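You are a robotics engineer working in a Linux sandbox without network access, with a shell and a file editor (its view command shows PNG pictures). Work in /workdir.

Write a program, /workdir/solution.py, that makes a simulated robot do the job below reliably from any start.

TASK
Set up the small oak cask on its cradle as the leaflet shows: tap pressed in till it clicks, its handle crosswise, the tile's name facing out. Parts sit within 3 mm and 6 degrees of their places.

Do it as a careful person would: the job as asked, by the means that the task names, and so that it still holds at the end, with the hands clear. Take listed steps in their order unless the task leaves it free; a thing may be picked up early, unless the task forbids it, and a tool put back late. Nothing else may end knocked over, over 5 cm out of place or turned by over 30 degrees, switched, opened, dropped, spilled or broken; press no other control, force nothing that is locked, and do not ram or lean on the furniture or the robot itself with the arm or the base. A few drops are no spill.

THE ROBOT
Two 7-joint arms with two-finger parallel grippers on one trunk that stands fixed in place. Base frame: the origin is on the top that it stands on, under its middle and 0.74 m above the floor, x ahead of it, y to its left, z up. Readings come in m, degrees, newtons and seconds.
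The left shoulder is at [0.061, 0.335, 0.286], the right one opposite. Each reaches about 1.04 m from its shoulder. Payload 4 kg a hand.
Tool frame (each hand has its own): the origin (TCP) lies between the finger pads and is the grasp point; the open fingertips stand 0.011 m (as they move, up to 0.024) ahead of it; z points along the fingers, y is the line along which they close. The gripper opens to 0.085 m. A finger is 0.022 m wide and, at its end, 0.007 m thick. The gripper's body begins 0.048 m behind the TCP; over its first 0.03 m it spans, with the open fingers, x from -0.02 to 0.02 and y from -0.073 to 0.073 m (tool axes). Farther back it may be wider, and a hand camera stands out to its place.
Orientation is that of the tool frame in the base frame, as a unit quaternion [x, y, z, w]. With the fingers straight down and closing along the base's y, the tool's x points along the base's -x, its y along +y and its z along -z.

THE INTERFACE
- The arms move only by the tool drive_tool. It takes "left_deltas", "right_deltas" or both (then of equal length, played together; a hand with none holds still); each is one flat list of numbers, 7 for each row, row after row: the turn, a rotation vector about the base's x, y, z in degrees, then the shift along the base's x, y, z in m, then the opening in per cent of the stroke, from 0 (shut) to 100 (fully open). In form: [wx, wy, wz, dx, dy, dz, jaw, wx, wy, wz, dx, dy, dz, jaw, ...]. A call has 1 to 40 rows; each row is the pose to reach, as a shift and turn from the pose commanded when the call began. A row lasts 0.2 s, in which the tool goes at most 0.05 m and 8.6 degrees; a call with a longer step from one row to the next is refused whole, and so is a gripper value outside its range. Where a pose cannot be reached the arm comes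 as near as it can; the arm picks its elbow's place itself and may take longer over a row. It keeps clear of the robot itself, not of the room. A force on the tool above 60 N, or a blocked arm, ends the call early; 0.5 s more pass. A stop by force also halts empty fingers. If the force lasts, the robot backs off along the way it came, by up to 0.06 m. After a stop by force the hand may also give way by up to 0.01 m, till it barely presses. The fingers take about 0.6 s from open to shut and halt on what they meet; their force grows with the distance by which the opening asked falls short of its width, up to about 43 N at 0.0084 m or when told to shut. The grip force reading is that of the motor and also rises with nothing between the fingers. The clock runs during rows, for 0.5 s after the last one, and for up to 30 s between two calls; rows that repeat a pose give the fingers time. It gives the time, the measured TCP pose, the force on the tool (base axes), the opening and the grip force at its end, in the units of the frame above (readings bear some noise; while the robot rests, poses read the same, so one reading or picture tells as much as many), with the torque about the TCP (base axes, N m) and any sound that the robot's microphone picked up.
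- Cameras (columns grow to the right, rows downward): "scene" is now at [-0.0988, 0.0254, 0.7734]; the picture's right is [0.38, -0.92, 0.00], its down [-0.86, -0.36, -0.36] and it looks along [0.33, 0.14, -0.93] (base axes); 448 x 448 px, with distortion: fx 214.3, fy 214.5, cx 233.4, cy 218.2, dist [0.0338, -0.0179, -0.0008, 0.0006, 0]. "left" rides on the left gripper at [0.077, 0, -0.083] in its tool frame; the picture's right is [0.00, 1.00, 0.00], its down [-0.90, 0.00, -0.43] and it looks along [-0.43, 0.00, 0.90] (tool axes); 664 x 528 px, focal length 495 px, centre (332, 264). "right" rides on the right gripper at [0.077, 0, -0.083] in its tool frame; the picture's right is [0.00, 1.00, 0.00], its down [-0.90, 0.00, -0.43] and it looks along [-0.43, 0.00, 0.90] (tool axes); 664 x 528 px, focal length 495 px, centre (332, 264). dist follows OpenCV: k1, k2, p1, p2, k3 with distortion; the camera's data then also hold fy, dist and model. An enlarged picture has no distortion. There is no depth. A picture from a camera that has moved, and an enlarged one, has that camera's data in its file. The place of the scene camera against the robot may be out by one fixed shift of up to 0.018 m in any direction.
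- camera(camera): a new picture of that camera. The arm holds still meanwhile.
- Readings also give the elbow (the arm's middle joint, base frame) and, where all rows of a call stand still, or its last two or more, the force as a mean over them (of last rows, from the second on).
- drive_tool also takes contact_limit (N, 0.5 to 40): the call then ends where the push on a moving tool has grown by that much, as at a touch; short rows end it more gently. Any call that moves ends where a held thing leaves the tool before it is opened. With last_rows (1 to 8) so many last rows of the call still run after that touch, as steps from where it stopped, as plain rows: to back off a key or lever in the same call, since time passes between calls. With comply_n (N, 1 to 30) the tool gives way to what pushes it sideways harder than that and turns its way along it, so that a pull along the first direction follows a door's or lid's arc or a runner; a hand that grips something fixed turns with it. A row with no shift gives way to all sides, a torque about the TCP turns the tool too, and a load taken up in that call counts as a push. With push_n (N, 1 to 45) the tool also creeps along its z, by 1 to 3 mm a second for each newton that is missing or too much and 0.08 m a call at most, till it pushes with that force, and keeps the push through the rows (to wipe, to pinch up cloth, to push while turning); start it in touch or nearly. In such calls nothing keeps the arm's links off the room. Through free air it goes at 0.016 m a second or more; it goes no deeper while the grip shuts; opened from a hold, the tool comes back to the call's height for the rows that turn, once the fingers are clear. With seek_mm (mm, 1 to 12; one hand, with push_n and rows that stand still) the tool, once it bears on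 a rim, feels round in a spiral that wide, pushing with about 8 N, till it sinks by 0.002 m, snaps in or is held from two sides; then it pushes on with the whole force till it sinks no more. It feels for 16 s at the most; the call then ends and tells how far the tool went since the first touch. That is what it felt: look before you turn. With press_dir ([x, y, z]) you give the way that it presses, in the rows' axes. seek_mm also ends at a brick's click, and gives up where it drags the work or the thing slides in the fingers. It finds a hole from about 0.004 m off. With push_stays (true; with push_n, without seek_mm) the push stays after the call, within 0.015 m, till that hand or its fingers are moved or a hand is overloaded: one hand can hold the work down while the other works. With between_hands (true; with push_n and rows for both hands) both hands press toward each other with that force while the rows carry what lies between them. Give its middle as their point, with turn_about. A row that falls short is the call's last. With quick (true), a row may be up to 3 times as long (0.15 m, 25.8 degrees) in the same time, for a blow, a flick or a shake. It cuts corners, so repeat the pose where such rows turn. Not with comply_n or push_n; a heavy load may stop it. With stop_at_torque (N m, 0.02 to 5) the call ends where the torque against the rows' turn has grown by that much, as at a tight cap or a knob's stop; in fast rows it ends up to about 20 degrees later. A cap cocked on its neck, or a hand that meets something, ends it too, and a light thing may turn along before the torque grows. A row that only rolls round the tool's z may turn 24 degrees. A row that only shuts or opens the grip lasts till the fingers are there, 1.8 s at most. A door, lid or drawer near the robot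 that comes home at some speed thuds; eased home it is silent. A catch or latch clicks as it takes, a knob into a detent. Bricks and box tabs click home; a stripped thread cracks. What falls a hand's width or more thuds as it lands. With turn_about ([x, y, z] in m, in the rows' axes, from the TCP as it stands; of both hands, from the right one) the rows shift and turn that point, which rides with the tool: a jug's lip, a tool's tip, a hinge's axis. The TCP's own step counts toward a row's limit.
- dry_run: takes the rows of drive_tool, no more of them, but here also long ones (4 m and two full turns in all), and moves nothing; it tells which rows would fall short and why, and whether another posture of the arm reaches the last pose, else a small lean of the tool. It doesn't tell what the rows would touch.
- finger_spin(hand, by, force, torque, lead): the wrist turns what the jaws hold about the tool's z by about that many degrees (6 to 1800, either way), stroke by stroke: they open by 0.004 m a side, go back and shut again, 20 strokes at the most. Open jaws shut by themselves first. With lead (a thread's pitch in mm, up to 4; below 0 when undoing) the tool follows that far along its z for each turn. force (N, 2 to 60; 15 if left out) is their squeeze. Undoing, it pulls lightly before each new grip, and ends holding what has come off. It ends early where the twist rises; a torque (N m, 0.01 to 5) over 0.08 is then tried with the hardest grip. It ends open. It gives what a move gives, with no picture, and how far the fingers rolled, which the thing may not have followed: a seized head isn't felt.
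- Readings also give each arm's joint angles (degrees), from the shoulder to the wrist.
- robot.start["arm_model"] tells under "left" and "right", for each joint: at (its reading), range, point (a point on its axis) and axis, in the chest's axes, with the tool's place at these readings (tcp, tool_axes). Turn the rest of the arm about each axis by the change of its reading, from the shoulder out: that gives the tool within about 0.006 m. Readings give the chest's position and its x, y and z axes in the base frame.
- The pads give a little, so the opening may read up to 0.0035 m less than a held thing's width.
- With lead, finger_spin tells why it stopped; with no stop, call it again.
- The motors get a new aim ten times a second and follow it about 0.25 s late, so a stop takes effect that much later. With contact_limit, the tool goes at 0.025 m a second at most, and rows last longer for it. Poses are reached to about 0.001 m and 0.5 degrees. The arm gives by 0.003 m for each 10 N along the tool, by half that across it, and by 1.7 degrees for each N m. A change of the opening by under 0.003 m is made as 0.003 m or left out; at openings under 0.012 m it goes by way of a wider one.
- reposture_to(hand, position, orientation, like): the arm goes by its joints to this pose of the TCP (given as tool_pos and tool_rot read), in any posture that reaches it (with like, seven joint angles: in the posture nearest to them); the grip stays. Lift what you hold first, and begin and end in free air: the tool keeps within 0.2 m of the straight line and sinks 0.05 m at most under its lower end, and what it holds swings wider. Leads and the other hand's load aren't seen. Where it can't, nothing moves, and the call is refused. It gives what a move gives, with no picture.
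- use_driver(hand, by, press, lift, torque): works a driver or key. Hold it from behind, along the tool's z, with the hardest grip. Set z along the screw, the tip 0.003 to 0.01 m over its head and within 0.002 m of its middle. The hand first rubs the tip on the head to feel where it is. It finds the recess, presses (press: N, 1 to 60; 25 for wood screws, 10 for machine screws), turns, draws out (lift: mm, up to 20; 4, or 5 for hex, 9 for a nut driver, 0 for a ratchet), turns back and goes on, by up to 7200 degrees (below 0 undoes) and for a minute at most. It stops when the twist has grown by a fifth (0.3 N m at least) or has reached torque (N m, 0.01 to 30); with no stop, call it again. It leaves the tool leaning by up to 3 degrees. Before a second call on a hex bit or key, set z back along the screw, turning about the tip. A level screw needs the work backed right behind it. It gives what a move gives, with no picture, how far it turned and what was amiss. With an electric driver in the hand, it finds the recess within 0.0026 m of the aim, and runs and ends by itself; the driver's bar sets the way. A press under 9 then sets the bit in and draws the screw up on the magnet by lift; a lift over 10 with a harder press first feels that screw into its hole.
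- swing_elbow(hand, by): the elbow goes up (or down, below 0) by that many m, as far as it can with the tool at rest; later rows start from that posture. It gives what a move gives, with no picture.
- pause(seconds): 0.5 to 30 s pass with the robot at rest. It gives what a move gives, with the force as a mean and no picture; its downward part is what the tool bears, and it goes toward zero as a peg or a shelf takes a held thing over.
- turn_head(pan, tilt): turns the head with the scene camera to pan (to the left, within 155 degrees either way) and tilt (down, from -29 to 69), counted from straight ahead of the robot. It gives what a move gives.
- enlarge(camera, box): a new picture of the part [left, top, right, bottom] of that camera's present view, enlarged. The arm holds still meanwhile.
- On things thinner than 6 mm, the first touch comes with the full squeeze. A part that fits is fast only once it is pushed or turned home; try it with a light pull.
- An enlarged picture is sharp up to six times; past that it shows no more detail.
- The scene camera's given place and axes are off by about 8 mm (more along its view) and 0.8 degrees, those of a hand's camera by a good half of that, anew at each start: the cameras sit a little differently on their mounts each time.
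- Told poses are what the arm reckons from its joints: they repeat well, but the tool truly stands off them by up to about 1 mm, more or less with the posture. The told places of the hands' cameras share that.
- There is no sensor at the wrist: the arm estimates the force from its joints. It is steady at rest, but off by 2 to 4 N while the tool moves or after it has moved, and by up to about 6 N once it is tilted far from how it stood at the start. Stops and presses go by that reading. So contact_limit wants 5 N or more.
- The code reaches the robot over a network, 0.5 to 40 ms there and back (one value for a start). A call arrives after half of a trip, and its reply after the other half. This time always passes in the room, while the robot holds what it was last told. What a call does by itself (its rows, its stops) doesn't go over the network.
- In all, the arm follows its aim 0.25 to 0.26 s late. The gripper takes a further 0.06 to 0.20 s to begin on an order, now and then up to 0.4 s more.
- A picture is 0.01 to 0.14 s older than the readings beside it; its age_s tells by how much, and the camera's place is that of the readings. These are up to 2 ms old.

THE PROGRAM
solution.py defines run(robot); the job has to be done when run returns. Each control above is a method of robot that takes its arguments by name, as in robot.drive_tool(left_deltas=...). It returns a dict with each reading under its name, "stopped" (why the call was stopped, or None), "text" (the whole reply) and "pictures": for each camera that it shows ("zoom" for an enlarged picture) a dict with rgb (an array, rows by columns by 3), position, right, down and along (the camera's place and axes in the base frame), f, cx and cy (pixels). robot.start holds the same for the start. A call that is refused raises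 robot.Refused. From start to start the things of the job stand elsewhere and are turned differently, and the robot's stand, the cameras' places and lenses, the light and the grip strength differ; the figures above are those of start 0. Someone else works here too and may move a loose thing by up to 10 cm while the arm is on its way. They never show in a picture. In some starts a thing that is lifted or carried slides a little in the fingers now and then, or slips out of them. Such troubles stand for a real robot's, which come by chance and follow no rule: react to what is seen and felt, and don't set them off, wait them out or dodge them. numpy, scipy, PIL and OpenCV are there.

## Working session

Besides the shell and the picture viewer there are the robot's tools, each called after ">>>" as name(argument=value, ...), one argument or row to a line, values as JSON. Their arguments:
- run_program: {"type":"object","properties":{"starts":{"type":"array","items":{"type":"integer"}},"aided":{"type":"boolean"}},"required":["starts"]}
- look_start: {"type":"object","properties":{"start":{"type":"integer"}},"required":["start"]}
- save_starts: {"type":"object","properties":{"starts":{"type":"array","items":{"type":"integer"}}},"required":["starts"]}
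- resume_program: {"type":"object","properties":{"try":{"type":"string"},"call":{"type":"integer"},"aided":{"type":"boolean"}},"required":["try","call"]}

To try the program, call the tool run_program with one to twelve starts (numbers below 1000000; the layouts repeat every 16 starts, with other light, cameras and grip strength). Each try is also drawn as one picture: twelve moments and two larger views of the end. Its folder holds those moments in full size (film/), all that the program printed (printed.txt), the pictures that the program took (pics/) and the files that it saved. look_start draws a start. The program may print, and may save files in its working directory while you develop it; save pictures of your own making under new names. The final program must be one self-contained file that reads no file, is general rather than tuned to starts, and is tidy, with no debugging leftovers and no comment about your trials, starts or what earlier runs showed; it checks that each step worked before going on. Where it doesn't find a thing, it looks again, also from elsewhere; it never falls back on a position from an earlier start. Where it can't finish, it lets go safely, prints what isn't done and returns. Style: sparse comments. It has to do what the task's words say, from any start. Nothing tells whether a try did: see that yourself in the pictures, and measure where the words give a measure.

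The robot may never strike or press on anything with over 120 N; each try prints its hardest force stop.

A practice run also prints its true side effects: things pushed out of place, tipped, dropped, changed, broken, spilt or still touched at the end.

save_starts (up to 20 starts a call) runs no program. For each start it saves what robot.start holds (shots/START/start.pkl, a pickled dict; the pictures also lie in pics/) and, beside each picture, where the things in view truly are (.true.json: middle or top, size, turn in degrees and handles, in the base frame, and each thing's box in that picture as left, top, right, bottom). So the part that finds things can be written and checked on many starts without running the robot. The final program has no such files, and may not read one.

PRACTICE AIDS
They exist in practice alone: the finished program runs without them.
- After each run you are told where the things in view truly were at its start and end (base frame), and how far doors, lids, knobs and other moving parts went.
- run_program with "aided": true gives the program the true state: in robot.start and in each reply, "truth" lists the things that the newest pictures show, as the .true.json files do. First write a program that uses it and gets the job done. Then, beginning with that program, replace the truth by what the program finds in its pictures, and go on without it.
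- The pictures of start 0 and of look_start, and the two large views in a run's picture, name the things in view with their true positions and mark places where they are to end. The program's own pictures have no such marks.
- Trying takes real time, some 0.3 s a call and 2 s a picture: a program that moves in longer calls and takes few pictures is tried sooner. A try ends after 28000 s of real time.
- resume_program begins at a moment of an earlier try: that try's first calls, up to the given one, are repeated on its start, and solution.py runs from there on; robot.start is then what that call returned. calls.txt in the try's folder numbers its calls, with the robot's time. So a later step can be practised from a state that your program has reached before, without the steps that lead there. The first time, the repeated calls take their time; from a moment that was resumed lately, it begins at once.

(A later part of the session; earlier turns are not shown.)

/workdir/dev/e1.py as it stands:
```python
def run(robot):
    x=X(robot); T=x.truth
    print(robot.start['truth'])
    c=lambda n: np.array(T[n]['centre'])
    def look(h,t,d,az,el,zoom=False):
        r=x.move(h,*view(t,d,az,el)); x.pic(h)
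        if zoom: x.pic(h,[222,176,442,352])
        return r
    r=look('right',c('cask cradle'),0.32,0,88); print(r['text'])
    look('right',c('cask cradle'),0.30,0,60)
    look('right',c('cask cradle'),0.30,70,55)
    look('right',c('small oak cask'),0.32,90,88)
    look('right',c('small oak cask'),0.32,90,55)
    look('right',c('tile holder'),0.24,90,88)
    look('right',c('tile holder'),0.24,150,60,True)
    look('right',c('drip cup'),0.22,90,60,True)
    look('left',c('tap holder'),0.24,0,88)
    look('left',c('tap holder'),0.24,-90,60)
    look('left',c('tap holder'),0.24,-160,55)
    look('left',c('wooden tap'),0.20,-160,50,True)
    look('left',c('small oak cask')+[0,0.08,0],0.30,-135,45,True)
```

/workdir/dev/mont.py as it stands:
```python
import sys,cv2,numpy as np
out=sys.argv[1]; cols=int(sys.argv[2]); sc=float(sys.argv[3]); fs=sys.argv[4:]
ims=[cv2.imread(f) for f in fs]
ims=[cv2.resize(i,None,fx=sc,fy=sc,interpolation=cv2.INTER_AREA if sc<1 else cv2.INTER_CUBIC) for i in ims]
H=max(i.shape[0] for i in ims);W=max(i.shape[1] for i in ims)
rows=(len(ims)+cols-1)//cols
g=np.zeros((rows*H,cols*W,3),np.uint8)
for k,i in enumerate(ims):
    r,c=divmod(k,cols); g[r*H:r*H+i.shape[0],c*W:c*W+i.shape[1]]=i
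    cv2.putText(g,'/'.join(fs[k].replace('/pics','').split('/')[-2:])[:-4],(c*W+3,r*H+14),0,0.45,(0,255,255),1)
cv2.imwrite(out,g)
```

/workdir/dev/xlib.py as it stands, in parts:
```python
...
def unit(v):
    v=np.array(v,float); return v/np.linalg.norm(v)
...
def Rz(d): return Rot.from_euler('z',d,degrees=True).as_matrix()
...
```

```bash
cd /workdir; cat > dev/bp.py <<'E'
exec(open('dev/xlib.py').read())
np.set_printoptions(precision=1,suppress=True,linewidth=200)
def L(r,n): return pickle.load(open(f'runs/{r}/p{n:03d}.pkl','rb'))
def ray(p,u,v): return p['along']+p['right']*(u-p['cx'])/p['f']+p['down']*(v-p['cy'])/p['f']
def onz(p,u,v,z):
    d=ray(p,u,v); return p['position']+d*(z-p['position'][2])/d[2]
def onplane(p,u,v,o,n):
    d=ray(p,u,v); return p['position']+d*((o-p['position'])@n)/(d@n)
def tri(*obs):
    A=np.zeros((3,3));b=np.zeros(3)
    for p,u,v in obs:
        d=unit(ray(p,u,v)); M=np.eye(3)-np.outer(d,d); A+=M; b+=M@p['position']
    return np.linalg.solve(A,b)
E
cat > dev/t3.py <<'E'
exec(open('dev/bp.py').read())
r='004_start1'
p=L(r,0); c=np.array([0.356,0.202,0])
cs=[onz(p,u,v,0.01) for u,v in [(167,140),(524,141),(519,361),(170,361)]]
o=np.mean(cs,0); print([(x-o)*1e3 for x in cs],(o-c)*1e3); o[2]=0
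for name,pts,z in [('ring',[(423,222),(504,222),(463,181),(463,263),(430,222),(497,222)],0.014),('slot',[(248,333),(348,333),(348,361),(248,361),(256,342),(340,342),(340,355),(256,355)],0.024),
  ('cheek',[(202,122),(227,122),(204,317),(228,317),(353,122),(377,122),(353,317),(376,317),(202,134),(204,305)],0.083),('bar',[(245,213),(347,213),(245,230),(347,230)],0.04)]:
    print(name,[(onz(p,u,v,z)-o)*1e3 for u,v in pts])
q=L(r,1)
print('slot',(tri((p,248,361),(q,905-664,339))-o)*1e3,'bar',(tri((p,245,230),(q,888-664,235))-o)*1e3,'cheek',(tri((p,204,317),(q,856-664,347))-o)*1e3,'base',(tri((p,167,140),(q,785-664,116))-o)*1e3)
p=L(r,3); print('cask')
a=Rz(13)@[0,1,0]; e=np.cross(a,[0,0,1]); c=np.array([0.159,0.125,0.074]); 
c2=onz(p,335,792-528,0.135); print((c2-c)*1e3); c2[2]=0.074
for nm,u,v,z in [('hole',314,264,.135),('hole',355,264,.135),('end',303,643-528,.125),('h',306,655-528,.126),('h',310,673-528,.129),('h',321,731-528,.134),('h',324,747-528,.135),('h',344,835-528,.135),('h',347,851-528,.134),('h',361,911-528,.129),('h',364,928-528,.126),('end',366,935-528,.125)]:
    w=onz(p,u,v,z)-c2; print(nm,round(w@a*1e3,1),round(w@e*1e3,1))
p=L(r,4)
for u,v in [(879-664,706-528),(1062-664,655-528),(891-664,703-528),(1050-664,658-528)]:
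    w=onplane(p,u,v,c2-0.08*a,a)-c2; print(w@e*1e3,w[2]*1e3,np.hypot(w@e,w[2])*1e3)
p=L(r,12); print('holder')
p=L(r,14); print('tap')
a=Rz(110)@[1,0,0]; e=np.cross(a,[0,0,1]); c=np.array([0.352,0.5,0.036])
P=[onz(p,u-1328,v,0.036) for u,v in [(1980,268),(1975,230),(1972,312),(1940,215),(1938,328),(1840,218),(1840,331),(1830,190),(1830,360),(1800,190),(1800,360),(1768,206),(1768,347),(1528,202),(1530,359)]]
print([( round((w-P[0])@a*1e3,1), round((w-P[0])@e*1e3,1)) for w in P])
E
python3 dev/t3.py
```

```text
[array([ -79. , -126.1,    0. ]), array([-78.9, 126.3,   0. ]), array([ 78.7, 126.5,   0. ]), array([  79.2, -126.7,    0. ])] [-1.5  2.6 10. ]
ring [array([-21.5,  54.8,  14. ]), array([-21.6, 112. ,  14. ]), array([-50.3,  82.6,  14. ]), array([ 7.4, 83.5, 14. ]), array([-21.5,  59.8,  14. ]), array([-21.6, 107. ,  14. ])]
slot [array([ 55.8, -67.6,  24. ]), array([55.7,  1.8, 24. ]), array([75.3,  1.9, 24. ]), array([ 75.5, -67.7,  24. ]), array([ 62.1, -62.1,  24. ]), array([62. , -3.7, 24. ]), array([71.1, -3.7, 24. ]), array([ 71.2, -62.1,  24. ])]
cheek [array([-75.2, -82.3,  83. ]), array([-75.2, -68.3,  83. ]), array([ 34.8, -82.7,  83. ]), array([ 34.8, -68.9,  83. ]), array([-75.4,   2.2,  83. ]), array([-75.4,  15.6,  83. ]), array([34.7,  2.7, 83. ]), array([34.6, 15.8, 83. ]), array([-68.6, -82.4,  83. ]), array([ 27.9, -82.6,  83. ])]
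bar [array([-26.5, -66.2,  40. ]), array([-26.6,   0.4,  40. ]), array([-15.4, -66.3,  40. ]), array([-15.5,   0.4,  40. ])]
slot [ 75.6 -68.1  23.4] bar [-15.5 -66.8  39.4] cheek [ 35.1 -83.1  81.4] base [ -78.7 -125.5   11.5]
cask
[-0.8 -1.9 61. ]
hole -2.5 10.7
hole 2.4 -10.2
end -81.7 -1.4
h -74.8 -1.5
h -64.4 -1.4
h -32.7 -0.1
h -24.2 0.3
h 23.0 0.5
h 31.7 0.9
h 65.8 0.9
h 76.1 1.4
end 80.5 1.2
47.81827772618319 19.050717721140074 51.47346433249804
-53.2477734531576 3.2374182146284873 53.34609877409222
41.09320068020517 18.489210632000137 45.06109244057541
-46.67204541327022 3.774655805813723 46.82443645694757
holder
tap
[(np.float64(0.0), np.float64(0.0)), (np.float64(1.4), np.float64(6.2)), (np.float64(0.0), np.float64(-7.5)), (np.float64(6.1), np.float64(8.6)), (np.float64(4.2), np.float64(-10.3)), (np.float64(18.4), np.float64(8.2)), (np.float64(17.0), np.float64(-10.7)), (np.float64(19.9), np.float64(12.5)), (np.float64(18.0), np.float64(-16.0)), (np.float64(23.6), np.float64(12.5)), (np.float64(22.0), np.float64(-16.0)), (np.float64(27.4), np.float64(10.1)), (np.float64(26.4), np.float64(-13.6)), (np.float64(56.8), np.float64(10.9)), (np.float64(58.2), np.float64(-15.6))]
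```

```bash
mkdir -p /workdir/src; cd /workdir; cat > src/00_geom.py <<'E'
"""Sets up the table cask: tile, cup, cask, tap, handle, bung and vent peg, in the leaflet's order."""
import cv2
import numpy as np
from scipy.spatial import cKDTree
from scipy.spatial.transform import Rotation

MM = 0.001
EX, EY, EZ = np.eye(3)


class Trouble(Exception):
    """A step that could not be finished."""


# ---------------------------------------------------------------- poses

def unit(v):
    v = np.asarray(v, float)
    return v / np.linalg.norm(v, axis=-1, keepdims=True)


def pose(R=None, p=(0, 0, 0)):
    T = np.eye(4)
    T[:3, :3] = np.eye(3) if R is None else R
    T[:3, 3] = p
    return T


def shift(*p):
    return pose(None, np.ravel(p))


def turn(axis, degrees):
    return pose(Rotation.from_rotvec(unit(axis) * degrees, degrees=True).as_matrix())


def twist(v):
    return pose(Rotation.from_rotvec(v[3:]).as_matrix(), v[:3])


def untwist(T):
    return np.r_[T[:3, 3], Rotation.from_matrix(T[:3, :3]).as_rotvec()]


def inv(T):
    return pose(T[:3, :3].T, -T[:3, :3].T @ T[:3, 3])


def carry(T, P):
    return np.asarray(P, float) @ T[:3, :3].T + T[:3, 3]


def frame(z, x, p=(0, 0, 0)):
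    z = unit(z)
    x = unit(x - z * np.dot(x, z))
    return pose(np.column_stack([x, np.cross(z, x), z]), p)


def flat(x, y, yaw=0.0, z=0.0):
    return shift(x, y, z) @ turn(EZ, yaw)


def yaw_of(T):
    return np.degrees(np.arctan2(T[1, 0], T[0, 0]))


def angle(a, b):
    return np.degrees(np.arccos(np.clip(unit(a) @ unit(b), -1, 1)))


def apart(A, B):
    """Distance (m) and angle (degrees) between two poses."""
    v = untwist(inv(A) @ B)
    return np.linalg.norm(v[:3]), np.degrees(np.linalg.norm(v[3:]))


def between(A, B, t):
    w = Rotation.from_matrix(B[:3, :3] @ A[:3, :3].T).as_rotvec()
    return pose(Rotation.from_rotvec(w * t).as_matrix() @ A[:3, :3], A[:3, 3] + t * (B[:3, 3] - A[:3, 3]))
E
cat > src/10_shape.py <<'E'


# ---------------------------------------------------------------- shapes (sizes in mm)

class Shape:
    """A part's edges and volume, in its own frame."""

    def __init__(self, spacing):
        self.spacing = spacing
        self.curves, self.cones, self.solids, self.hollows = [], [], [], []

    def count(self, length):
        return max(2, int(length / self.spacing))

    def path(self, *corners, closed=False):
        corners = np.array(corners + corners[:1] * closed, float)
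        for a, b in zip(corners, corners[1:]):
            n = self.count(np.linalg.norm(b - a))
            P = a + np.linspace(0, 1, 2 * n + 1)[1::2, None] * (b - a)
            self.curves.append((P * MM, np.tile(unit(b - a), (n, 1))))

    def arc(self, at, radius, height, first=0, last=360):
        n = self.count(radius * np.radians(last - first))
        a = np.radians(np.linspace(first, last, 2 * n + 1)[1::2])
        P = np.c_[radius * np.cos(a), radius * np.sin(a), np.full(n, height)]
        self.curves.append((carry(at, P * MM), np.c_[-np.sin(a), np.cos(a), 0 * a] @ at[:3, :3].T))

    def prism(self, outline, low, high, at=np.eye(4), hollow=False, edges='lhs'):
        """A convex outline (anticlockwise) drawn out along z; edges at its low and high end and its sides."""
        xy = np.array(outline, float)
        normal = unit(np.roll(xy, -1, 0) - xy) @ [[0, -1], [1, 0]]
        reach = (normal * xy).sum(1)

        def depth(P):
            Q = carry(inv(at), P) / MM
            return np.minimum((reach - Q[:, :2] @ normal.T).min(1), np.minimum(Q[:, 2] - low, high - Q[:, 2]))

        (self.hollows if hollow else self.solids).append(depth)
        ends = [carry(at, np.c_[xy, np.full(len(xy), z)] * MM) / MM for z in (low, high)]
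        for key, end in zip('lh', ends):
            if key in edges:
                self.path(*end, closed=True)
        if 's' in edges:
            for a, b in zip(*ends):
                self.path(a, b)

    def box(self, x, y, z, **how):
        self.prism([(x[0], y[0]), (x[1], y[0]), (x[1], y[1]), (x[0], y[1])], *z, **how)

    def lathe(self, profile, rings=(), at=np.eye(4), hollow=False):
        """A profile of (radius, height) turned about z; rings are the corners that show as circles."""
        r, z = np.array(profile, float).T

        def depth(P):
            Q = carry(inv(at), P) / MM
            side = np.interp(Q[:, 2], z, r) - np.hypot(Q[:, 0], Q[:, 1])
            return np.minimum(side, np.minimum(Q[:, 2] - z[0], z[-1] - Q[:, 2]))

        (self.hollows if hollow else self.solids).append(depth)
        for i in rings:
            self.arc(at, r[i], z[i])
        for i in range(len(r) - 1):
            if not hollow and z[i + 1] - z[i] > 1.5:
                n = self.count(z[i + 1] - z[i])
                self.cones.append((at, r[i] * MM, z[i] * MM, r[i + 1] * MM, z[i + 1] * MM, n))

    def depth(self, P):
        """How many mm each point lies inside the part; below 0 outside."""
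        d = np.max([f(P) for f in self.solids], axis=0)
        for f in self.hollows:
            d = np.minimum(d, -f(P))
        return d

    def edges(self, eye):
        """Points and directions of the creases, and of the outline as it is seen from eye."""
        curves = list(self.curves)
        for at, r0, z0, r1, z1, n in self.cones:
            e = carry(inv(at), eye)
            cosine = (r0 + (r1 - r0) / (z1 - z0) * (e[2] - z0)) / max(np.hypot(e[0], e[1]), 1e-6)
            if abs(cosine) < 0.97:
                for a in np.arctan2(e[1], e[0]) + np.arccos(cosine) * np.array([1, -1]):
                    A, B = carry(at, [[r * np.cos(a), r * np.sin(a), z] for r, z in ((r0, z0), (r1, z1))])
                    curves.append((A + np.linspace(0, 1, 2 * n + 1)[1::2, None] * (B - A), np.tile(unit(B - A), (n, 1))))
        return np.vstack([c[0] for c in curves]), np.vstack([c[1] for c in curves])

    def finish(self):
        P = np.vstack([self.edges(eye)[0] for eye in (EX + 0.1 * EY, EY + 0.1 * EZ, EZ + 0.1 * EX)])
        self.low, self.high = P.min(0) - 0.004, P.max(0) + 0.004
        return self

    def hides(self, eye, P):
        """Which points the part hides from eye."""
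        ray = unit(eye - P)
        with np.errstate(divide='ignore', invalid='ignore'):
            bounds = (np.array([self.low, self.high])[:, None] - P) / ray
        near = np.maximum(np.nanmax(bounds.min(0), axis=1), 0.0008)
        far = np.minimum(np.nanmin(bounds.max(0), axis=1), np.linalg.norm(eye - P, axis=1))
        hidden = far > near
        if hidden.any():
            t = near[hidden, None] + (far - near)[hidden, None] * np.linspace(0, 1, 32) ** 2
            Q = P[hidden, None] + t[..., None] * ray[hidden, None]
            hidden[hidden] = (self.depth(Q.reshape(-1, 3)).reshape(t.shape) > 0.15).any(1)
        return hidden


ALONG_X = frame(EX, EY)
ALONG_Y = frame(EY, EZ)
E
cat > dev/models.py <<'E'
D0=dict(cx0=-60.5,cx1=100.5,cy0=-94,cy1=161,cz=11,ring_y=117,ring_o=28.6,ring_i=24,ring_z=14,slot_x=87,slot_ox=9.8,slot_oy=34.7,slot_ix=4.8,slot_iy=29.2,slot_z=23.5,
 ck_x=55,ck_y0=35.5,ck_y1=49.3,ck_z=82.5,ck_i=48,bar_x=5.5,bar_z=39.5,axis_z=117,sad_r=59,
 k_l=80,k_r0=62,k_r1=52,k_ri=45,k_head=64,h0=23.6,h1=32.2,h2=65,h3=75.4,hoop=0.6,k_bung=10.6,k_tap=7.6,k_tapz=-28,
 cup_r0=22,cup_r1=27,cup_ri=23.5,cup_h=30,cup_rb=19.5,cup_b=4,
 t_w=12,t_b0=-12,t_b1=12,t_top=12,t_bot=-12,t_hole=5.6,t_r0=10,t_r1=9,t_x1=42,t_x2=46,t_rc=11,t_x3=51,t_rs=7.2,t_x4=64,t_x5=69,t_rt=5.2,t_sp=5,t_spz=-28,
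 h_w=19,h_t=5,h_wt=15,h_z3=44,h_z2=40,h_z1=32,h_z0=24,h_wb=9,h_r=4.8,h_rt=3.5,h_zt=4,
 b_r=13.5,b_h=34,b_z1=22,b_z0=16,b_rs=10,b_rt=8,b_zt=5,b_hole=3.8,
 p_h=39,p_rt=4.5,p_z2=36,p_r=6.5,p_z1=23,p_z0=18,p_rs=3.2,p_rb=2,p_zt=3,
 f_w=11,f_t=6.5,f_tip=11,f_l=37.5,f_gap=0,f_tip0=24,
 tl=28,tt=4,th=40)
def cradle(d):
    s=Shape(5)
    s.box((d['cx0'],d['cx1']),(d['cy0'],d['cy1']),(0,d['cz']))
    s.box((d['slot_x']-d['slot_ox'],d['slot_x']+d['slot_ox']),(-d['slot_oy'],d['slot_oy']),(d['cz'],d['slot_z']),edges='hs')
    s.spacing=3
    s.box((d['slot_x']-d['slot_ix'],d['slot_x']+d['slot_ix']),(-d['slot_iy'],d['slot_iy']),(d['cz'],d['slot_z']+.01),hollow=True,edges='h')
    ring=shift(0,d['ring_y']*MM,0)
    s.arc(ring,d['ring_o'],d['ring_z']); s.arc(ring,d['ring_i'],d['ring_z'])
    s.spacing=5
    for sg in (1,-1):
        y=sorted((sg*d['ck_y0'],sg*d['ck_y1']))
        s.box((-d['ck_x'],d['ck_x']),y,(d['cz'],d['ck_z']),edges='s')
        for e in (1,-1):
            s.path((e*d['ck_i'],y[0],d['ck_z']),(e*d['ck_x'],y[0],d['ck_z']),(e*d['ck_x'],y[1],d['ck_z']),(e*d['ck_i'],y[1],d['ck_z']))
    at=shift(0,0,d['axis_z']*MM)@ALONG_Y
    s.lathe([(d['sad_r'],-60),(d['sad_r'],60)],at=at,hollow=True)
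    for y in (d['ck_y0'],d['ck_y1'],-d['ck_y0'],-d['ck_y1']): s.arc(at,d['sad_r'],y,128,232)
    s.box((-d['bar_x'],d['bar_x']),(-d['ck_y0'],d['ck_y0']),(d['cz'],d['bar_z']),edges='h')
    return s.finish()
def cask(d):
    s=Shape(5)
    r=lambda y: d['k_r0']-(d['k_r0']-d['k_r1'])*(y/d['k_l'])**2
    s.lathe([(r(y),y) for y in np.linspace(-d['k_l'],d['k_l'],11)],(0,10),ALONG_Y)
    for k in range(4):
        for sg in (1,-1): s.arc(ALONG_Y,r(d[f'h{k}'])+d['hoop'],sg*d[f'h{k}'])
    s.lathe([(d['k_ri'],d['k_head']),(d['k_ri'],d['k_l']+.01)],(0,1),ALONG_Y,True)
    s.lathe([(d['k_ri'],-d['k_l']-.01),(d['k_ri'],-d['k_head'])],(0,1),ALONG_Y,True)
    s.spacing=1.5
    s.arc(np.eye(4),d['k_bung'],d['k_r0']-0.4)
    s.arc(shift(0,0,d['k_tapz']*MM)@ALONG_Y,d['k_tap'],d['k_head'])
    return s.finish()
def holder(l):
    def f(d):
        s=Shape(5); s.box((-l/2,l/2),(-35,35),(0,24)); return s.finish()
    return f
def tile(d):
    s=Shape(2); s.box((-d['tl'],d['tl']),(-d['tt'],d['tt']),(0,d['th'])); return s.finish()
def cup(d):
    s=Shape(3); s.lathe([(d['cup_r0'],0),(d['cup_r1'],d['cup_h'])],(0,1)); s.lathe([(d['cup_rb'],d['cup_b']),(d['cup_ri'],d['cup_h']+.01)],(0,1),hollow=True); return s.finish()
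def tap(d):
    s=Shape(2); s.box((d['t_b0'],d['t_b1']),(-d['t_w'],d['t_w']),(d['t_bot'],d['t_top']))
    s.lathe([(d['t_r0'],d['t_b1']),(d['t_r1'],d['t_x1']),(d['t_rc'],d['t_x2']),(d['t_rc'],d['t_x3']),(d['t_rs'],d['t_x3']+.01),(d['t_rs'],d['t_x4']),(d['t_rt'],d['t_x5'])],(3,6),ALONG_X)
    s.lathe([(d['t_sp'],d['t_spz']),(d['t_sp'],d['t_bot'])],(0,))
    s.spacing=1.2; s.arc(np.eye(4),d['t_hole'],d['t_top'])
    return s.finish()
def handle(d):
    s=Shape(2)
    o=[(d['h_wb'],d['h_z0']),(d['h_w'],d['h_z1']),(d['h_w'],d['h_z2']),(d['h_wt'],d['h_z3'])]
    s.prism(o+[(-a,b) for a,b in o[::-1]],-d['h_t'],d['h_t'],ALONG_X)
    s.lathe([(d['h_rt'],0),(d['h_r'],d['h_zt']),(d['h_r'],d['h_z0'])],(0,))
    return s.finish()
def bung(d):
    s=Shape(2); s.lathe([(d['b_rt'],0),(d['b_rs'],d['b_zt']),(d['b_rs'],d['b_z0']),(d['b_r'],d['b_z1']),(d['b_r'],d['b_h'])],(0,3,4))
    s.spacing=1.2; s.arc(np.eye(4),d['b_hole'],d['b_h']); return s.finish()
def peg(d):
    s=Shape(1.2); s.lathe([(d['p_rb'],0),(d['p_rs'],d['p_zt']),(d['p_rs'],d['p_z0']),(d['p_r'],d['p_z1']),(d['p_r'],d['p_z2']),(d['p_rt'],d['p_h'])],(0,5)); return s.finish()
MAKE=dict(cradle=cradle,cask=cask,tap_holder=holder(210),tile_holder=holder(150),tile=tile,cup=cup,tap=tap,handle=handle,bung=bung,peg=peg)
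E
cat > dev/crop.py <<'E'
import sys,cv2
f,x0,y0,x1,y1,s=sys.argv[1],*map(int,sys.argv[2:7])
im=cv2.imread(f)[y0:y1,x0:x1]; im=cv2.resize(im,None,fx=s,fy=s,interpolation=cv2.INTER_CUBIC)
im=(255*(im/255.)**0.6).astype('uint8')
cv2.imwrite('dev/c.png',im)
E
python3 dev/crop.py runs/005_start7/pics/010_right.png 150 300 500 528 3; cp dev/c.png dev/c1.png;  python3 dev/crop.py runs/004_start1/pics/019_right.png 0 300 350 528 3; python3 dev/mont.py dev/m.png 2 0.9 dev/c1.png dev/c.png
```

```text
(no output)
```

View /workdir/dev/m.png

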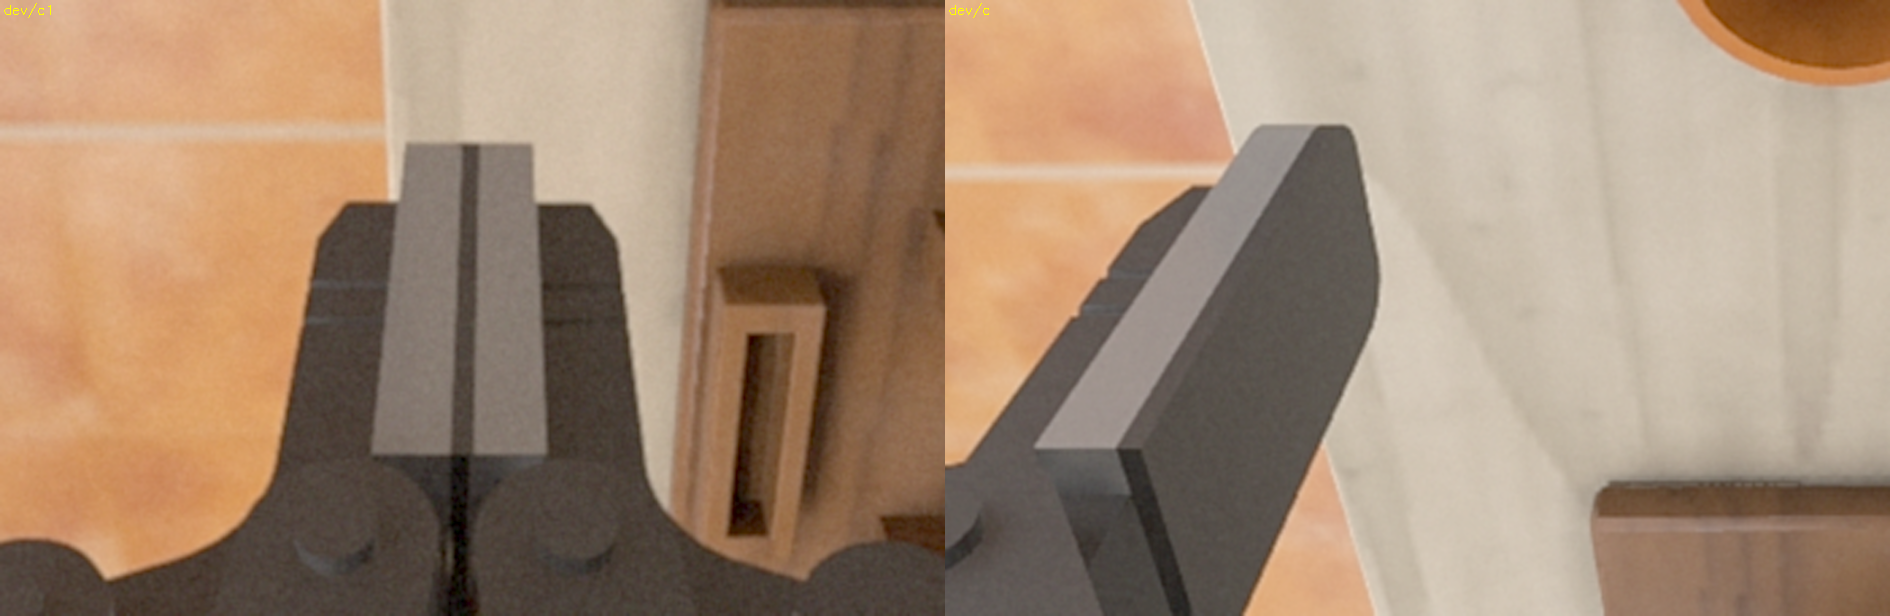

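```bash
cd /workdir; cat > src/30_fit.py <<'E'


# ---------------------------------------------------------------- fitting shapes to pictures

CAMERA = frame([-np.sin(np.radians(25.5)), 0, np.cos(np.radians(25.5))], EY, [0.077, 0, -0.083])
FREE = (20, 20, 20, 20, 20, 20)
ON_TOP = (20, 20, 0.05, 0.05, 0.05, 20)


def spread(sigma):
    return np.r_[np.array(sigma[:3]) * MM, np.radians(sigma[3:])]


class Body:
    """Something with a pose to be found: T is the estimate, drawn toward prior by sigma (mm, degrees)."""

    def __init__(self, shape, T, sigma=FREE, hand=None):
        self.shape = shape
        self.expect(T, sigma, hand)

    def expect(self, T, sigma, hand=None):
        """With hand, the pose counts from that hand's tool."""
        self.T, self.prior, self.sigma, self.hand = T.copy(), T.copy(), spread(sigma), hand


class View:
    """One picture with its camera; mount is the camera's error on its mount, slack the arm's at this pose."""

    def __init__(self, picture, hand, mount, width):
        self.rgb = np.ascontiguousarray(picture['rgb'][..., :3])
        self.soft = cv2.GaussianBlur(self.rgb.astype(np.float32), (0, 0), 0.7)
        self.f, self.centre = picture['f'], np.array([picture['cx'], picture['cy']]) - 0.5
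        axes = np.column_stack([picture[k] for k in ('right', 'down', 'along')])
        self.told = pose(Rotation.from_matrix(axes).as_matrix(), picture['position'])
        self.hand, self.mount = hand, mount
        self.slack = Body(None, np.eye(4), (0.5, 0.5, 0.5, 0.08, 0.08, 0.08))
        self.fingers = Body(fingers(width), np.eye(4), (0.1, 0.3, 0.3, 0.1, 0.05, 0.05), hand)

    @property
    def tool(self):
        return self.told @ self.slack.T @ inv(CAMERA)

    @property
    def camera(self):
        return self.told @ self.slack.T @ self.mount.T

    def seen(self, body):
        """The body's pose in the camera's frame."""
        return inv(self.camera) @ (self.tool @ body.T if body.hand else body.T)

    def pixels(self, Q):
        return self.f * Q[..., :2] / np.maximum(Q[..., 2:], 1e-3) + self.centre

    def project(self, P):
        return self.pixels(carry(inv(self.camera), P))

    def inside(self, uv, border=3):
        return ((uv > border) & (uv < np.array(self.rgb.shape[1::-1]) - 1 - border)).all(-1)

    def outline(self, body, others=()):
        """The body's visible edge points: in its frame, in the picture, and their normals there."""
        M = self.seen(body)
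        P, D = body.shape.edges(inv(M)[:3, 3])
        Q = carry(M, P)
        keep = self.inside(self.pixels(Q)) & (Q[:, 2] > 0.03)
        for other in {body, self.fingers, *others}:
            back = inv(self.seen(other))
            keep[keep] = ~other.shape.hides(back[:3, 3], carry(back, Q[keep]))
        P, Q, D = P[keep], Q[keep], D[keep] @ M[:3, :3].T
        uv = self.pixels(Q)
        along = self.pixels(Q + 1e-4 * D) - uv
        keep = np.linalg.norm(along, axis=1) > 0.2e-4 * self.f / Q[:, 2]
        return P[keep], uv[keep], unit(along[keep]) @ [[0, 1], [-1, 0]]

    def profiles(self, uv, normal, steps):
        """Colours across each edge point."""
        grid = uv[:, None] + steps[:, None] * normal[:, None]
        side = 1.3 * normal[:, None, ::-1] * [1, -1]
        maps = [(grid + k * side).astype(np.float32) for k in (-1, 0, 1)]
        return sum(cv2.remap(self.soft, m, None, cv2.INTER_LINEAR, borderMode=cv2.BORDER_REPLICATE) for m in maps) / 3

    def edges_near(self, uv, normal, reach):
        """For each point, the offset of the likeliest edge within reach (pixels) and how clear it is, 0 to 1."""
        steps = np.arange(-2 * int(reach) - 3, 2 * int(reach) + 4) / 2
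        colour = self.profiles(uv, normal, steps)
        slope = np.linalg.norm(colour[:, 2:] - colour[:, :-2], axis=2)
        before, here, after = slope[:, :-2], slope[:, 1:-1], slope[:, 2:]
        score = np.sqrt(here) * ((here >= before) & (here > after)) * np.exp(-(steps[2:-2] / reach) ** 2)
        at = np.arange(len(uv)), score.argmax(1)
        bend = np.minimum(before[at] - 2 * here[at] + after[at], -1e-6)
        offset = steps[2:-2][at[1]] + np.clip(0.25 * (before[at] - after[at]) / bend, -0.25, 0.25)
        return offset, np.clip((here[at] - 4) / 12, 0, 1) * (score[at] > 0)


def crowded(uv, normal):
    """Points with another edge of the model close beside them."""
    pairs = cKDTree(uv).query_pairs(5.0, output_type='ndarray')
    i, j = pairs.T
    across = np.abs(((uv[j] - uv[i]) * normal[i]).sum(1))
    close = (across > 1.0) & (across < 3.5) & (np.abs((normal[i] * normal[j]).sum(1)) > 0.9)
    return np.isin(np.arange(len(uv)), pairs[close])


def match(view, body, others, reach):
    P, uv, normal = view.outline(body, others)
    if len(P) < 6:
        return None
    offset, clear = view.edges_near(uv, normal, reach)
    weight = clear * np.where(crowded(uv, normal), 0.15, 1)
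    return P, uv + offset[:, None] * normal, normal, weight * min(1, 120 / max(weight.sum(), 1))


def linearise(view, body, P, target, normal):
    """Errors of matched points in pixels, and their slopes for a motion of the body and of the camera."""
    M = view.seen(body)
    Q = carry(M, P)
    error = ((target - view.pixels(Q)) * normal).sum(1)
    g = view.f / Q[:, 2:] * np.c_[normal, -(normal * Q[:, :2]).sum(1) / Q[:, 2]]
    own = g @ M[:3, :3]
    return error, np.c_[own, np.cross(P, own)], -np.c_[g, np.cross(Q, g)]


def fit(pairs, free, others=(), reaches=(8, 5, 3, 2)):
    """Moves the free bodies (parts, mounts, slacks) till the edges agree for each pair of view and body."""
    column = {body: slice(6 * i, 6 * i + 6) for i, body in enumerate(free)}
    size = 6 * len(column)
    for reach in reaches:
        found = [(view, body, match(view, body, others, reach)) for view, body in pairs]
        for scale in (0.6 * reach, 0.35 * reach, 0.25 * reach):
            H, b = np.zeros((size, size)), np.zeros(size)
            for body, c in column.items():
                H[c, c] += np.diag(body.sigma ** -2)
                b[c] += untwist(inv(body.T) @ body.prior) / body.sigma ** 2
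            for view, body, matched in found:
                if matched is None:
                    continue
                error, by_body, by_camera = linearise(view, body, *matched[:3])
                weight = matched[3] / (1 + (error / scale) ** 2) ** 2
                J = np.zeros((len(error), size))
                for what, slope in ((body, by_body), (view.mount, by_camera), (view.slack, by_camera * (not body.hand))):
                    if what in column:
                        J[:, column[what]] = slope
                H += J.T @ (J * weight[:, None])
                b += J.T @ (weight * error)
            step = np.linalg.solve(H, b)
            for body, c in column.items():
                body.T = body.T @ twist(step[c])


def agreement(view, body, others=()):
    """The share of the body's visible edge points that lie on an edge of the picture."""
    _, uv, normal = view.outline(body, others)
    if len(uv) < 12:
        return 0.0
    offset, clear = view.edges_near(uv, normal, 3)
    return float(np.mean((np.abs(offset) < 1.3) & (clear > 0.1)))
E
cat >> dev/models.py <<'E'
D0.update(f_w=11,f_t=7.5,f_pad=1.2,f_tip=11,f_c=4,f_l=37.5,f_gap=0,f_cw=4)
def tipz(w):
    # link of 57 mm
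    return 13.0*(np.sqrt(57**2-(w/2-5)**2)-np.sqrt(57**2-37.5**2))/(np.sqrt(57**2-5**2)-np.sqrt(57**2-37.5**2))
def make_fingers(d,width):
    w=width/MM; s=Shape(2); z=d['f_tip']+tipz(w); a=d['f_w']
    for sg in (1,-1):
        y0=sg*(w/2+d['f_gap']); y1=y0+sg*d['f_pad']; y2=y0+sg*d['f_t']
        s.path((a,y1,z-d['f_c']),(a,y1,z-d['f_l']),(a,y2,z-d['f_l']),(a,y2,z-d['f_c']))
        s.path((a-d['f_cw'],y0,z),(a-d['f_cw'],y2,z))
        s.path((a-d['f_cw']-1,y0,z),(-a+d['f_cw']+1,y0,z))
        s.path((-a,y0,z-d['f_c']-2),(-a,y0,z-d['f_l']))
        s.box((-a,a),sorted((y0,y2)),(z-d['f_l'],z-2.5),edges='')
        s.box((-a+3,a-3),sorted((y0,y2)),(z-d['f_l'],z),edges='')
        s.box((-7,7),sorted((y0+sg*3,y0+sg*16)),(z-70,z-13),edges='')
    s.finish(); s.low=np.array([-0.012,-0.065,-0.06]); s.high=np.array([0.012,0.065,0.026])
    return s
DD=dict(D0)
def fingers(width): return make_fingers(DD,width)
E
cat > dev/dimfit.py <<'E'
import pickle,glob,json,os,sys
for f in ['src/00_geom.py','src/10_shape.py','dev/models.py','src/30_fit.py']: exec(open(f).read())
np.set_printoptions(precision=2,suppress=True,linewidth=200)
if os.path.exists('dev/dims.json'): DD.update(json.load(open('dev/dims.json')))
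def truthpose(name,t):
    x,y,z=t['centre']; yaw=t['yaw']
    if name=='cradle': return flat(x,y,yaw-90)@shift(-0.020,-0.0335,0)
    if name=='cask': return flat(x,y,yaw-180,z)
    if name=='tap': return flat(x,y,yaw+90,0.036)@shift(-0.0285,0,0)
    if name.endswith('holder'): return flat(x,y,yaw)
    return flat(x,y,yaw,t['foot_top_z'][0])
NAMES=dict(cradle='cask cradle',cask='small oak cask',tap='wooden tap',handle='tap handle',bung='cask bung',peg='vent peg',tile='name tile',cup='drip cup',tap_holder='tap holder',tile_holder='tile holder')
def draw(view,bodies,sc=1):
    im=cv2.resize(view.rgb,None,fx=sc,fy=sc,interpolation=cv2.INTER_CUBIC)[...,::-1].copy()
    for b in bodies:
        P,uv,n=view.outline(b,[o for o in bodies])
        if len(uv)==0: continue
        off,cl=view.edges_near(uv,n,3)
        for q,o,c in zip(uv,off,cl):
            col=(0,255,0) if abs(o)<0.7 and c>0.1 else (0,255,255) if abs(o)<1.3 and c>.1 else (0,0,255)
            cv2.circle(im,tuple(np.round(((q+0.5)*sc-0.5)*16).astype(int)),16,col,-1,cv2.LINE_AA,4)
    return im
def sheet(ims,cols,out):
    H=max(i.shape[0] for i in ims);W=max(i.shape[1] for i in ims); rows=(len(ims)+cols-1)//cols
    g=np.zeros((rows*H,cols*W,3),np.uint8)
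    for k,i in enumerate(ims):
        r,c=divmod(k,cols); g[r*H:r*H+i.shape[0],c*W:c*W+i.shape[1]]=i
    cv2.imwrite(out,g)
def dimfit(pairs,free,others,keys,reaches,dsig=2.0):
    """pairs: (view, body); bodies have .make(d)"""
    col={b:slice(6*i,6*i+6) for i,b in enumerate(free)}; n0=6*len(col); size=n0+len(keys)
    allb={b for _,b in pairs}
    for reach in reaches:
        for b in allb: b.shape=b.make(DD)
        alt={}
        for b in allb:
            P0=b.shape.edges(np.array([.1,.2,.3]))[0]
            for k in keys:
                if k.split('_')[0] not in b.prefix and k not in b.prefix: continue
                for e in (1e-3,-1e-3):
                    s=b.make({**DD,k:DD[k]+e}); P1=s.edges(np.array([.1,.2,.3]))[0]
                    if P1.shape==P0.shape: alt[b,k]=(s,e); break
        H=np.zeros((size,size)); g=np.zeros(size)
        for b,c in col.items():
            H[c,c]+=np.diag(b.sigma**-2); g[c]+=untwist(inv(b.T)@b.prior)/b.sigma**2
        for i,k in enumerate(keys): H[n0+i,n0+i]+=dsig**-2; g[n0+i]+=(D0[k]-DD[k])/dsig**2
        E=[]
        for v,b in pairs:
            m=match(v,b,others(v),reach)
            if m is None: continue
            e,jb,jc=linearise(v,b,*m[:3]); w=m[3]/(1+(e/(0.35*reach))**2)**2
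            J=np.zeros((len(e),size))
            for what,sl in ((b,jb),(v.mount,jc),(v.slack,jc*(not b.hand))):
                if what in col: J[:,col[what]]=sl
            eye=inv(v.seen(b))[:3,3]; Pall=b.shape.edges(eye)[0]; idx=cKDTree(Pall).query(m[0])[1]
            for i,k in enumerate(keys):
                if (b,k) in alt:
                    s,eps=alt[b,k]; P1=s.edges(eye)[0]
                    if P1.shape==Pall.shape: J[:,n0+i]=((P1[idx]-Pall[idx])/eps*jb[:,:3]).sum(1)
            H+=J.T@(J*w[:,None]); g+=J.T@(w*e); E.append(np.abs(e[m[3]>0.1]))
        st=np.linalg.solve(H,g)
        for b,c in col.items(): b.T=b.T@twist(st[c])
        for i,k in enumerate(keys): DD[k]+=st[n0+i]
        print('reach',reach,'median err',np.median(np.concatenate(E)))
    for b in allb: b.shape=b.make(DD)
    sd=np.sqrt(np.diag(np.linalg.inv(H)))[n0:]
    print(', '.join(f'{k}={DD[k]:.2f}({s:.2f})' for k,s in zip(keys,sd)))
PRE=dict(cradle=['cx0','cx1','cy0','cy1','cz','ring','slot','ck','bar','axis','sad'],cask=['k','h0','h1','h2','h3','hoop'],cup=['cup'],tap=['t'],handle=['h'],bung=['b'],peg=['p'],tile=['tl','tt','th'],tap_holder=[],tile_holder=[])
def mkbody(n,T,sig):
    b=Body(MAKE[n](DD),T,sig); b.make=MAKE[n]; b.prefix=PRE[n]; b.name=n; return b
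def mkview(p,hand,mount,w):
    v=View(p,hand,mount,w); v.fingers.make=lambda d,w=w: make_fingers(d,w); v.fingers.prefix=['f']; return v
def vec(T):
    v=untwist(T); return np.r_[v[:3]*1e3,np.degrees(v[3:])]
E
cat > dev/t4.py <<'E'
exec(open('dev/dimfit.py').read())
import time
ps=[pickle.load(open(f,'rb')) for f in sorted(glob.glob('runs/004_start1/p*.pkl'))]
M={h:Body(None,np.eye(4),(3,3,3,.3,.3,.3)) for h in ('left','right')}
V=[mkview(p,'right' if i<10 else 'left',M['right' if i<10 else 'left'],0.0851) for i,p in enumerate(ps)]
tr=ps[-1]['truth']
B={n:mkbody(n,truthpose(n,tr[NAMES[n]]),(1,1,0.05,.05,.05,1) if n in('cradle','cup','tap_holder','tile_holder') else (1,1,.5,2,2,1)) for n in NAMES}
wide=[v for v in V if v.f<600]
t=time.time()
fit([(v,B[n]) for v in wide for n in ('cradle','tap_holder','tile_holder','cask')],list(M.values()),B.values(),(16,12,8,5))
print(time.time()-t,[vec(m.T) for m in M.values()])
fit([(v,b) for v in wide for b in B.values()],[*M.values(),*B.values(),*[v.slack for v in wide]],B.values(),(5,3,3))
print(time.time()-t,[vec(m.T) for m in M.values()])
for v in V:
    if v.f>600: v.slack=V[V.index(v)-1].slack
keys=[k for k in D0 if not k.startswith('f_') and k not in ('k_l','cx0','cy0','cup_h','h_z3','b_h','p_h','th','t_b0','t_bot')]
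dimfit([(v,b) for v in V for b in B.values()],[*M.values(),*B.values(),*[v.slack for v in wide]],lambda v:B.values(),keys,(6,5,4,3,3,2,2))
print(time.time()-t,[vec(m.T) for m in M.values()])
dimfit([(v,v.fingers) for v in wide],[],lambda v:(),[k for k in D0 if k.startswith('f_')],(10,8,6,5,4,3,3,2,2))
for n,b in B.items(): print(n,vec(inv(b.prior)@b.T))
for v in wide: print(vec(v.slack.T))
ims=[draw(v,[*B.values(),v.fingers]) for v in V]
sheet([ims[i] for i in (1,2,4,7,9,11,13,14,16)],3,'dev/m.png')
json.dump(DD,open('dev/dims1.json','w'))
E
python3 dev/t4.py
```

```text
0.7107293605804443 [array([1.78, 4.58, 4.48, 0.08, 0.11, 0.11]), array([ 1.36,  1.98, -2.22, -0.06, -0.45, -0.  ])]
1.5478260517120361 [array([ 2.12,  3.31,  4.9 , -0.17,  0.06, -0.04]), array([ 0.33,  0.63, -1.86, -0.29, -0.3 , -0.05])]
reach 6 median err 0.5151591128669687
reach 5 median err 0.3450558334588764
reach 4 median err 0.31746898591518896
reach 3 median err 0.2748249173164237
reach 3 median err 0.25799182057378883
reach 2 median err 0.24466262757776686
reach 2 median err 0.23319578915834566
cx1=101.23(0.21), cy1=159.59(0.21), cz=10.56(0.18), ring_y=116.72(0.20), ring_o=28.36(0.13), ring_i=24.47(0.17), ring_z=14.61(0.29), slot_x=87.81(0.26), slot_ox=9.84(0.17), slot_oy=35.69(0.29), slot_ix=4.82(0.13), slot_iy=29.09(0.34), slot_z=23.73(0.45), ck_x=56.57(0.14), ck_y0=35.85(0.08), ck_y1=50.07(0.08), ck_z=83.06(0.28), ck_i=48.00(2.00), bar_x=5.40(0.13), bar_z=39.31(0.42), axis_z=119.05(0.76), sad_r=60.69(0.64), k_r0=61.97(0.10), k_r1=51.90(0.08), k_ri=44.87(0.07), k_head=65.89(0.11), h0=21.81(0.08), h1=32.26(0.07), h2=61.78(0.07), h3=75.19(0.06), hoop=0.33(0.08), k_bung=10.94(0.11), k_tap=7.53(0.08), k_tapz=-26.19(0.20), cup_r0=22.49(0.09), cup_r1=28.08(0.05), cup_ri=24.51(0.05), cup_rb=19.50(0.10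), cup_b=6.06(0.24), t_w=11.81(0.05), t_b1=12.39(0.08), t_top=11.24(0.09), t_hole=5.62(0.06), t_r0=10.09(0.05), t_r1=9.05(0.05), t_x1=42.66(0.34), t_x2=46.62(0.37), t_rc=10.85(0.06), t_x3=50.72(0.09), t_rs=7.26(0.04), t_x4=64.74(0.35), t_x5=68.82(0.11), t_rt=5.58(0.10), t_sp=5.00(2.00), t_spz=-28.00(2.00), h_w=19.04(0.07), h_t=5.01(0.04), h_wt=14.99(0.10), h_z2=39.94(0.16), h_z1=29.98(0.22), h_z0=22.02(0.38), h_wb=8.20(0.68), h_r=5.32(0.18), h_rt=3.50(2.00), h_zt=4.00(2.00), b_r=13.56(0.04), b_z1=23.65(0.32), b_z0=15.98(0.92), b_rs=10.78(0.17), b_rt=8.00(2.00), b_zt=5.00(2.00), b_hole=4.47(0.06), p_rt=4.14(0.09), p_z2=36.00(2.00), p_r=6.33(0.07), p_z1=22.91(1.48), p_z0=18.03(1.87), p_rs=3.70(0.11), p_rb=2.00(2.00), p_zt=3.00(2.00), tl=28.29(0.07), tt=4.15(0.03)
5.685415744781494 [array([ 1.92,  2.82,  4.97, -0.3 ,  0.11, -0.11]), array([ 0.79,  0.55, -2.01, -0.3 , -0.37, -0.05])]
reach 10 median err 2.513612930662922
reach 8 median err 0.5830820649862267
reach 6 median err 0.40065987780689233
reach 5 median err 0.3018887788057391
reach 4 median err 0.330595165491096
reach 3 median err 0.4273877441883155
reach 3 median err 0.3576501309871414
reach 2 median err 0.4065786153077959
reach 2 median err 0.3243136703968113
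f_w=6.22(0.39), f_t=12.80(0.49), f_tip=6.50(0.46), f_l=37.50(2.00), f_gap=-1.88(0.19), f_tip0=24.00(2.00), f_pad=7.28(0.46), f_c=4.00(2.00), f_cw=4.00(2.00)
cradle [ 0.03  1.32  0.01  0.01 -0.03  0.11]
cask [-0.03 -0.35 -0.24 -0.02  0.09  0.03]
tap [ 0.83 -0.13  0.74 -0.79  1.82  0.2 ]
handle [-0.25  0.55  0.33 -0.22  0.05  0.26]
bung [ 0.4   0.34  0.31 -0.3   0.   -0.  ]
peg [-0.02 -0.08  0.29  0.3   0.45  0.  ]
tile [-0.23 -0.61  0.28 -0.4  -0.09 -0.3 ]
cup [ 0.64 -0.85  0.01 -0.01 -0.01  0.  ]
tap_holder [-0.53 -0.31 -0.02  0.01  0.    0.22]
tile_holder [ 0.02 -0.33 -0.01  0.    0.01 -0.3 ]
[-0.13 -0.23  0.03  0.05 -0.02  0.01]
[-0.31 -0.3   0.23  0.06 -0.03 -0.04]
[ 0.05  0.2   0.22  0.05  0.01 -0.  ]
[ 0.07 -0.48  0.09 -0.06 -0.01 -0.04]
[ 0.08  0.    0.03  0.02 -0.01  0.06]
[-0.03  0.2  -0.23 -0.01 -0.01  0.01]
[ 0.37  0.55 -0.35 -0.07  0.02 -0.02]
[-0.07  0.09 -0.09 -0.07  0.02  0.02]
[ 0.4  -0.06  0.38 -0.04  0.04  0.01]
[ 0.42  0.11  0.31  0.1  -0.05  0.09]
[-0.39 -0.03 -0.33 -0.01 -0.01 -0.02]
[-0.24 -0.04 -0.55 -0.02  0.02 -0.07]
[-0.14  0.11  0.33 -0.05  0.02 -0.02]
```

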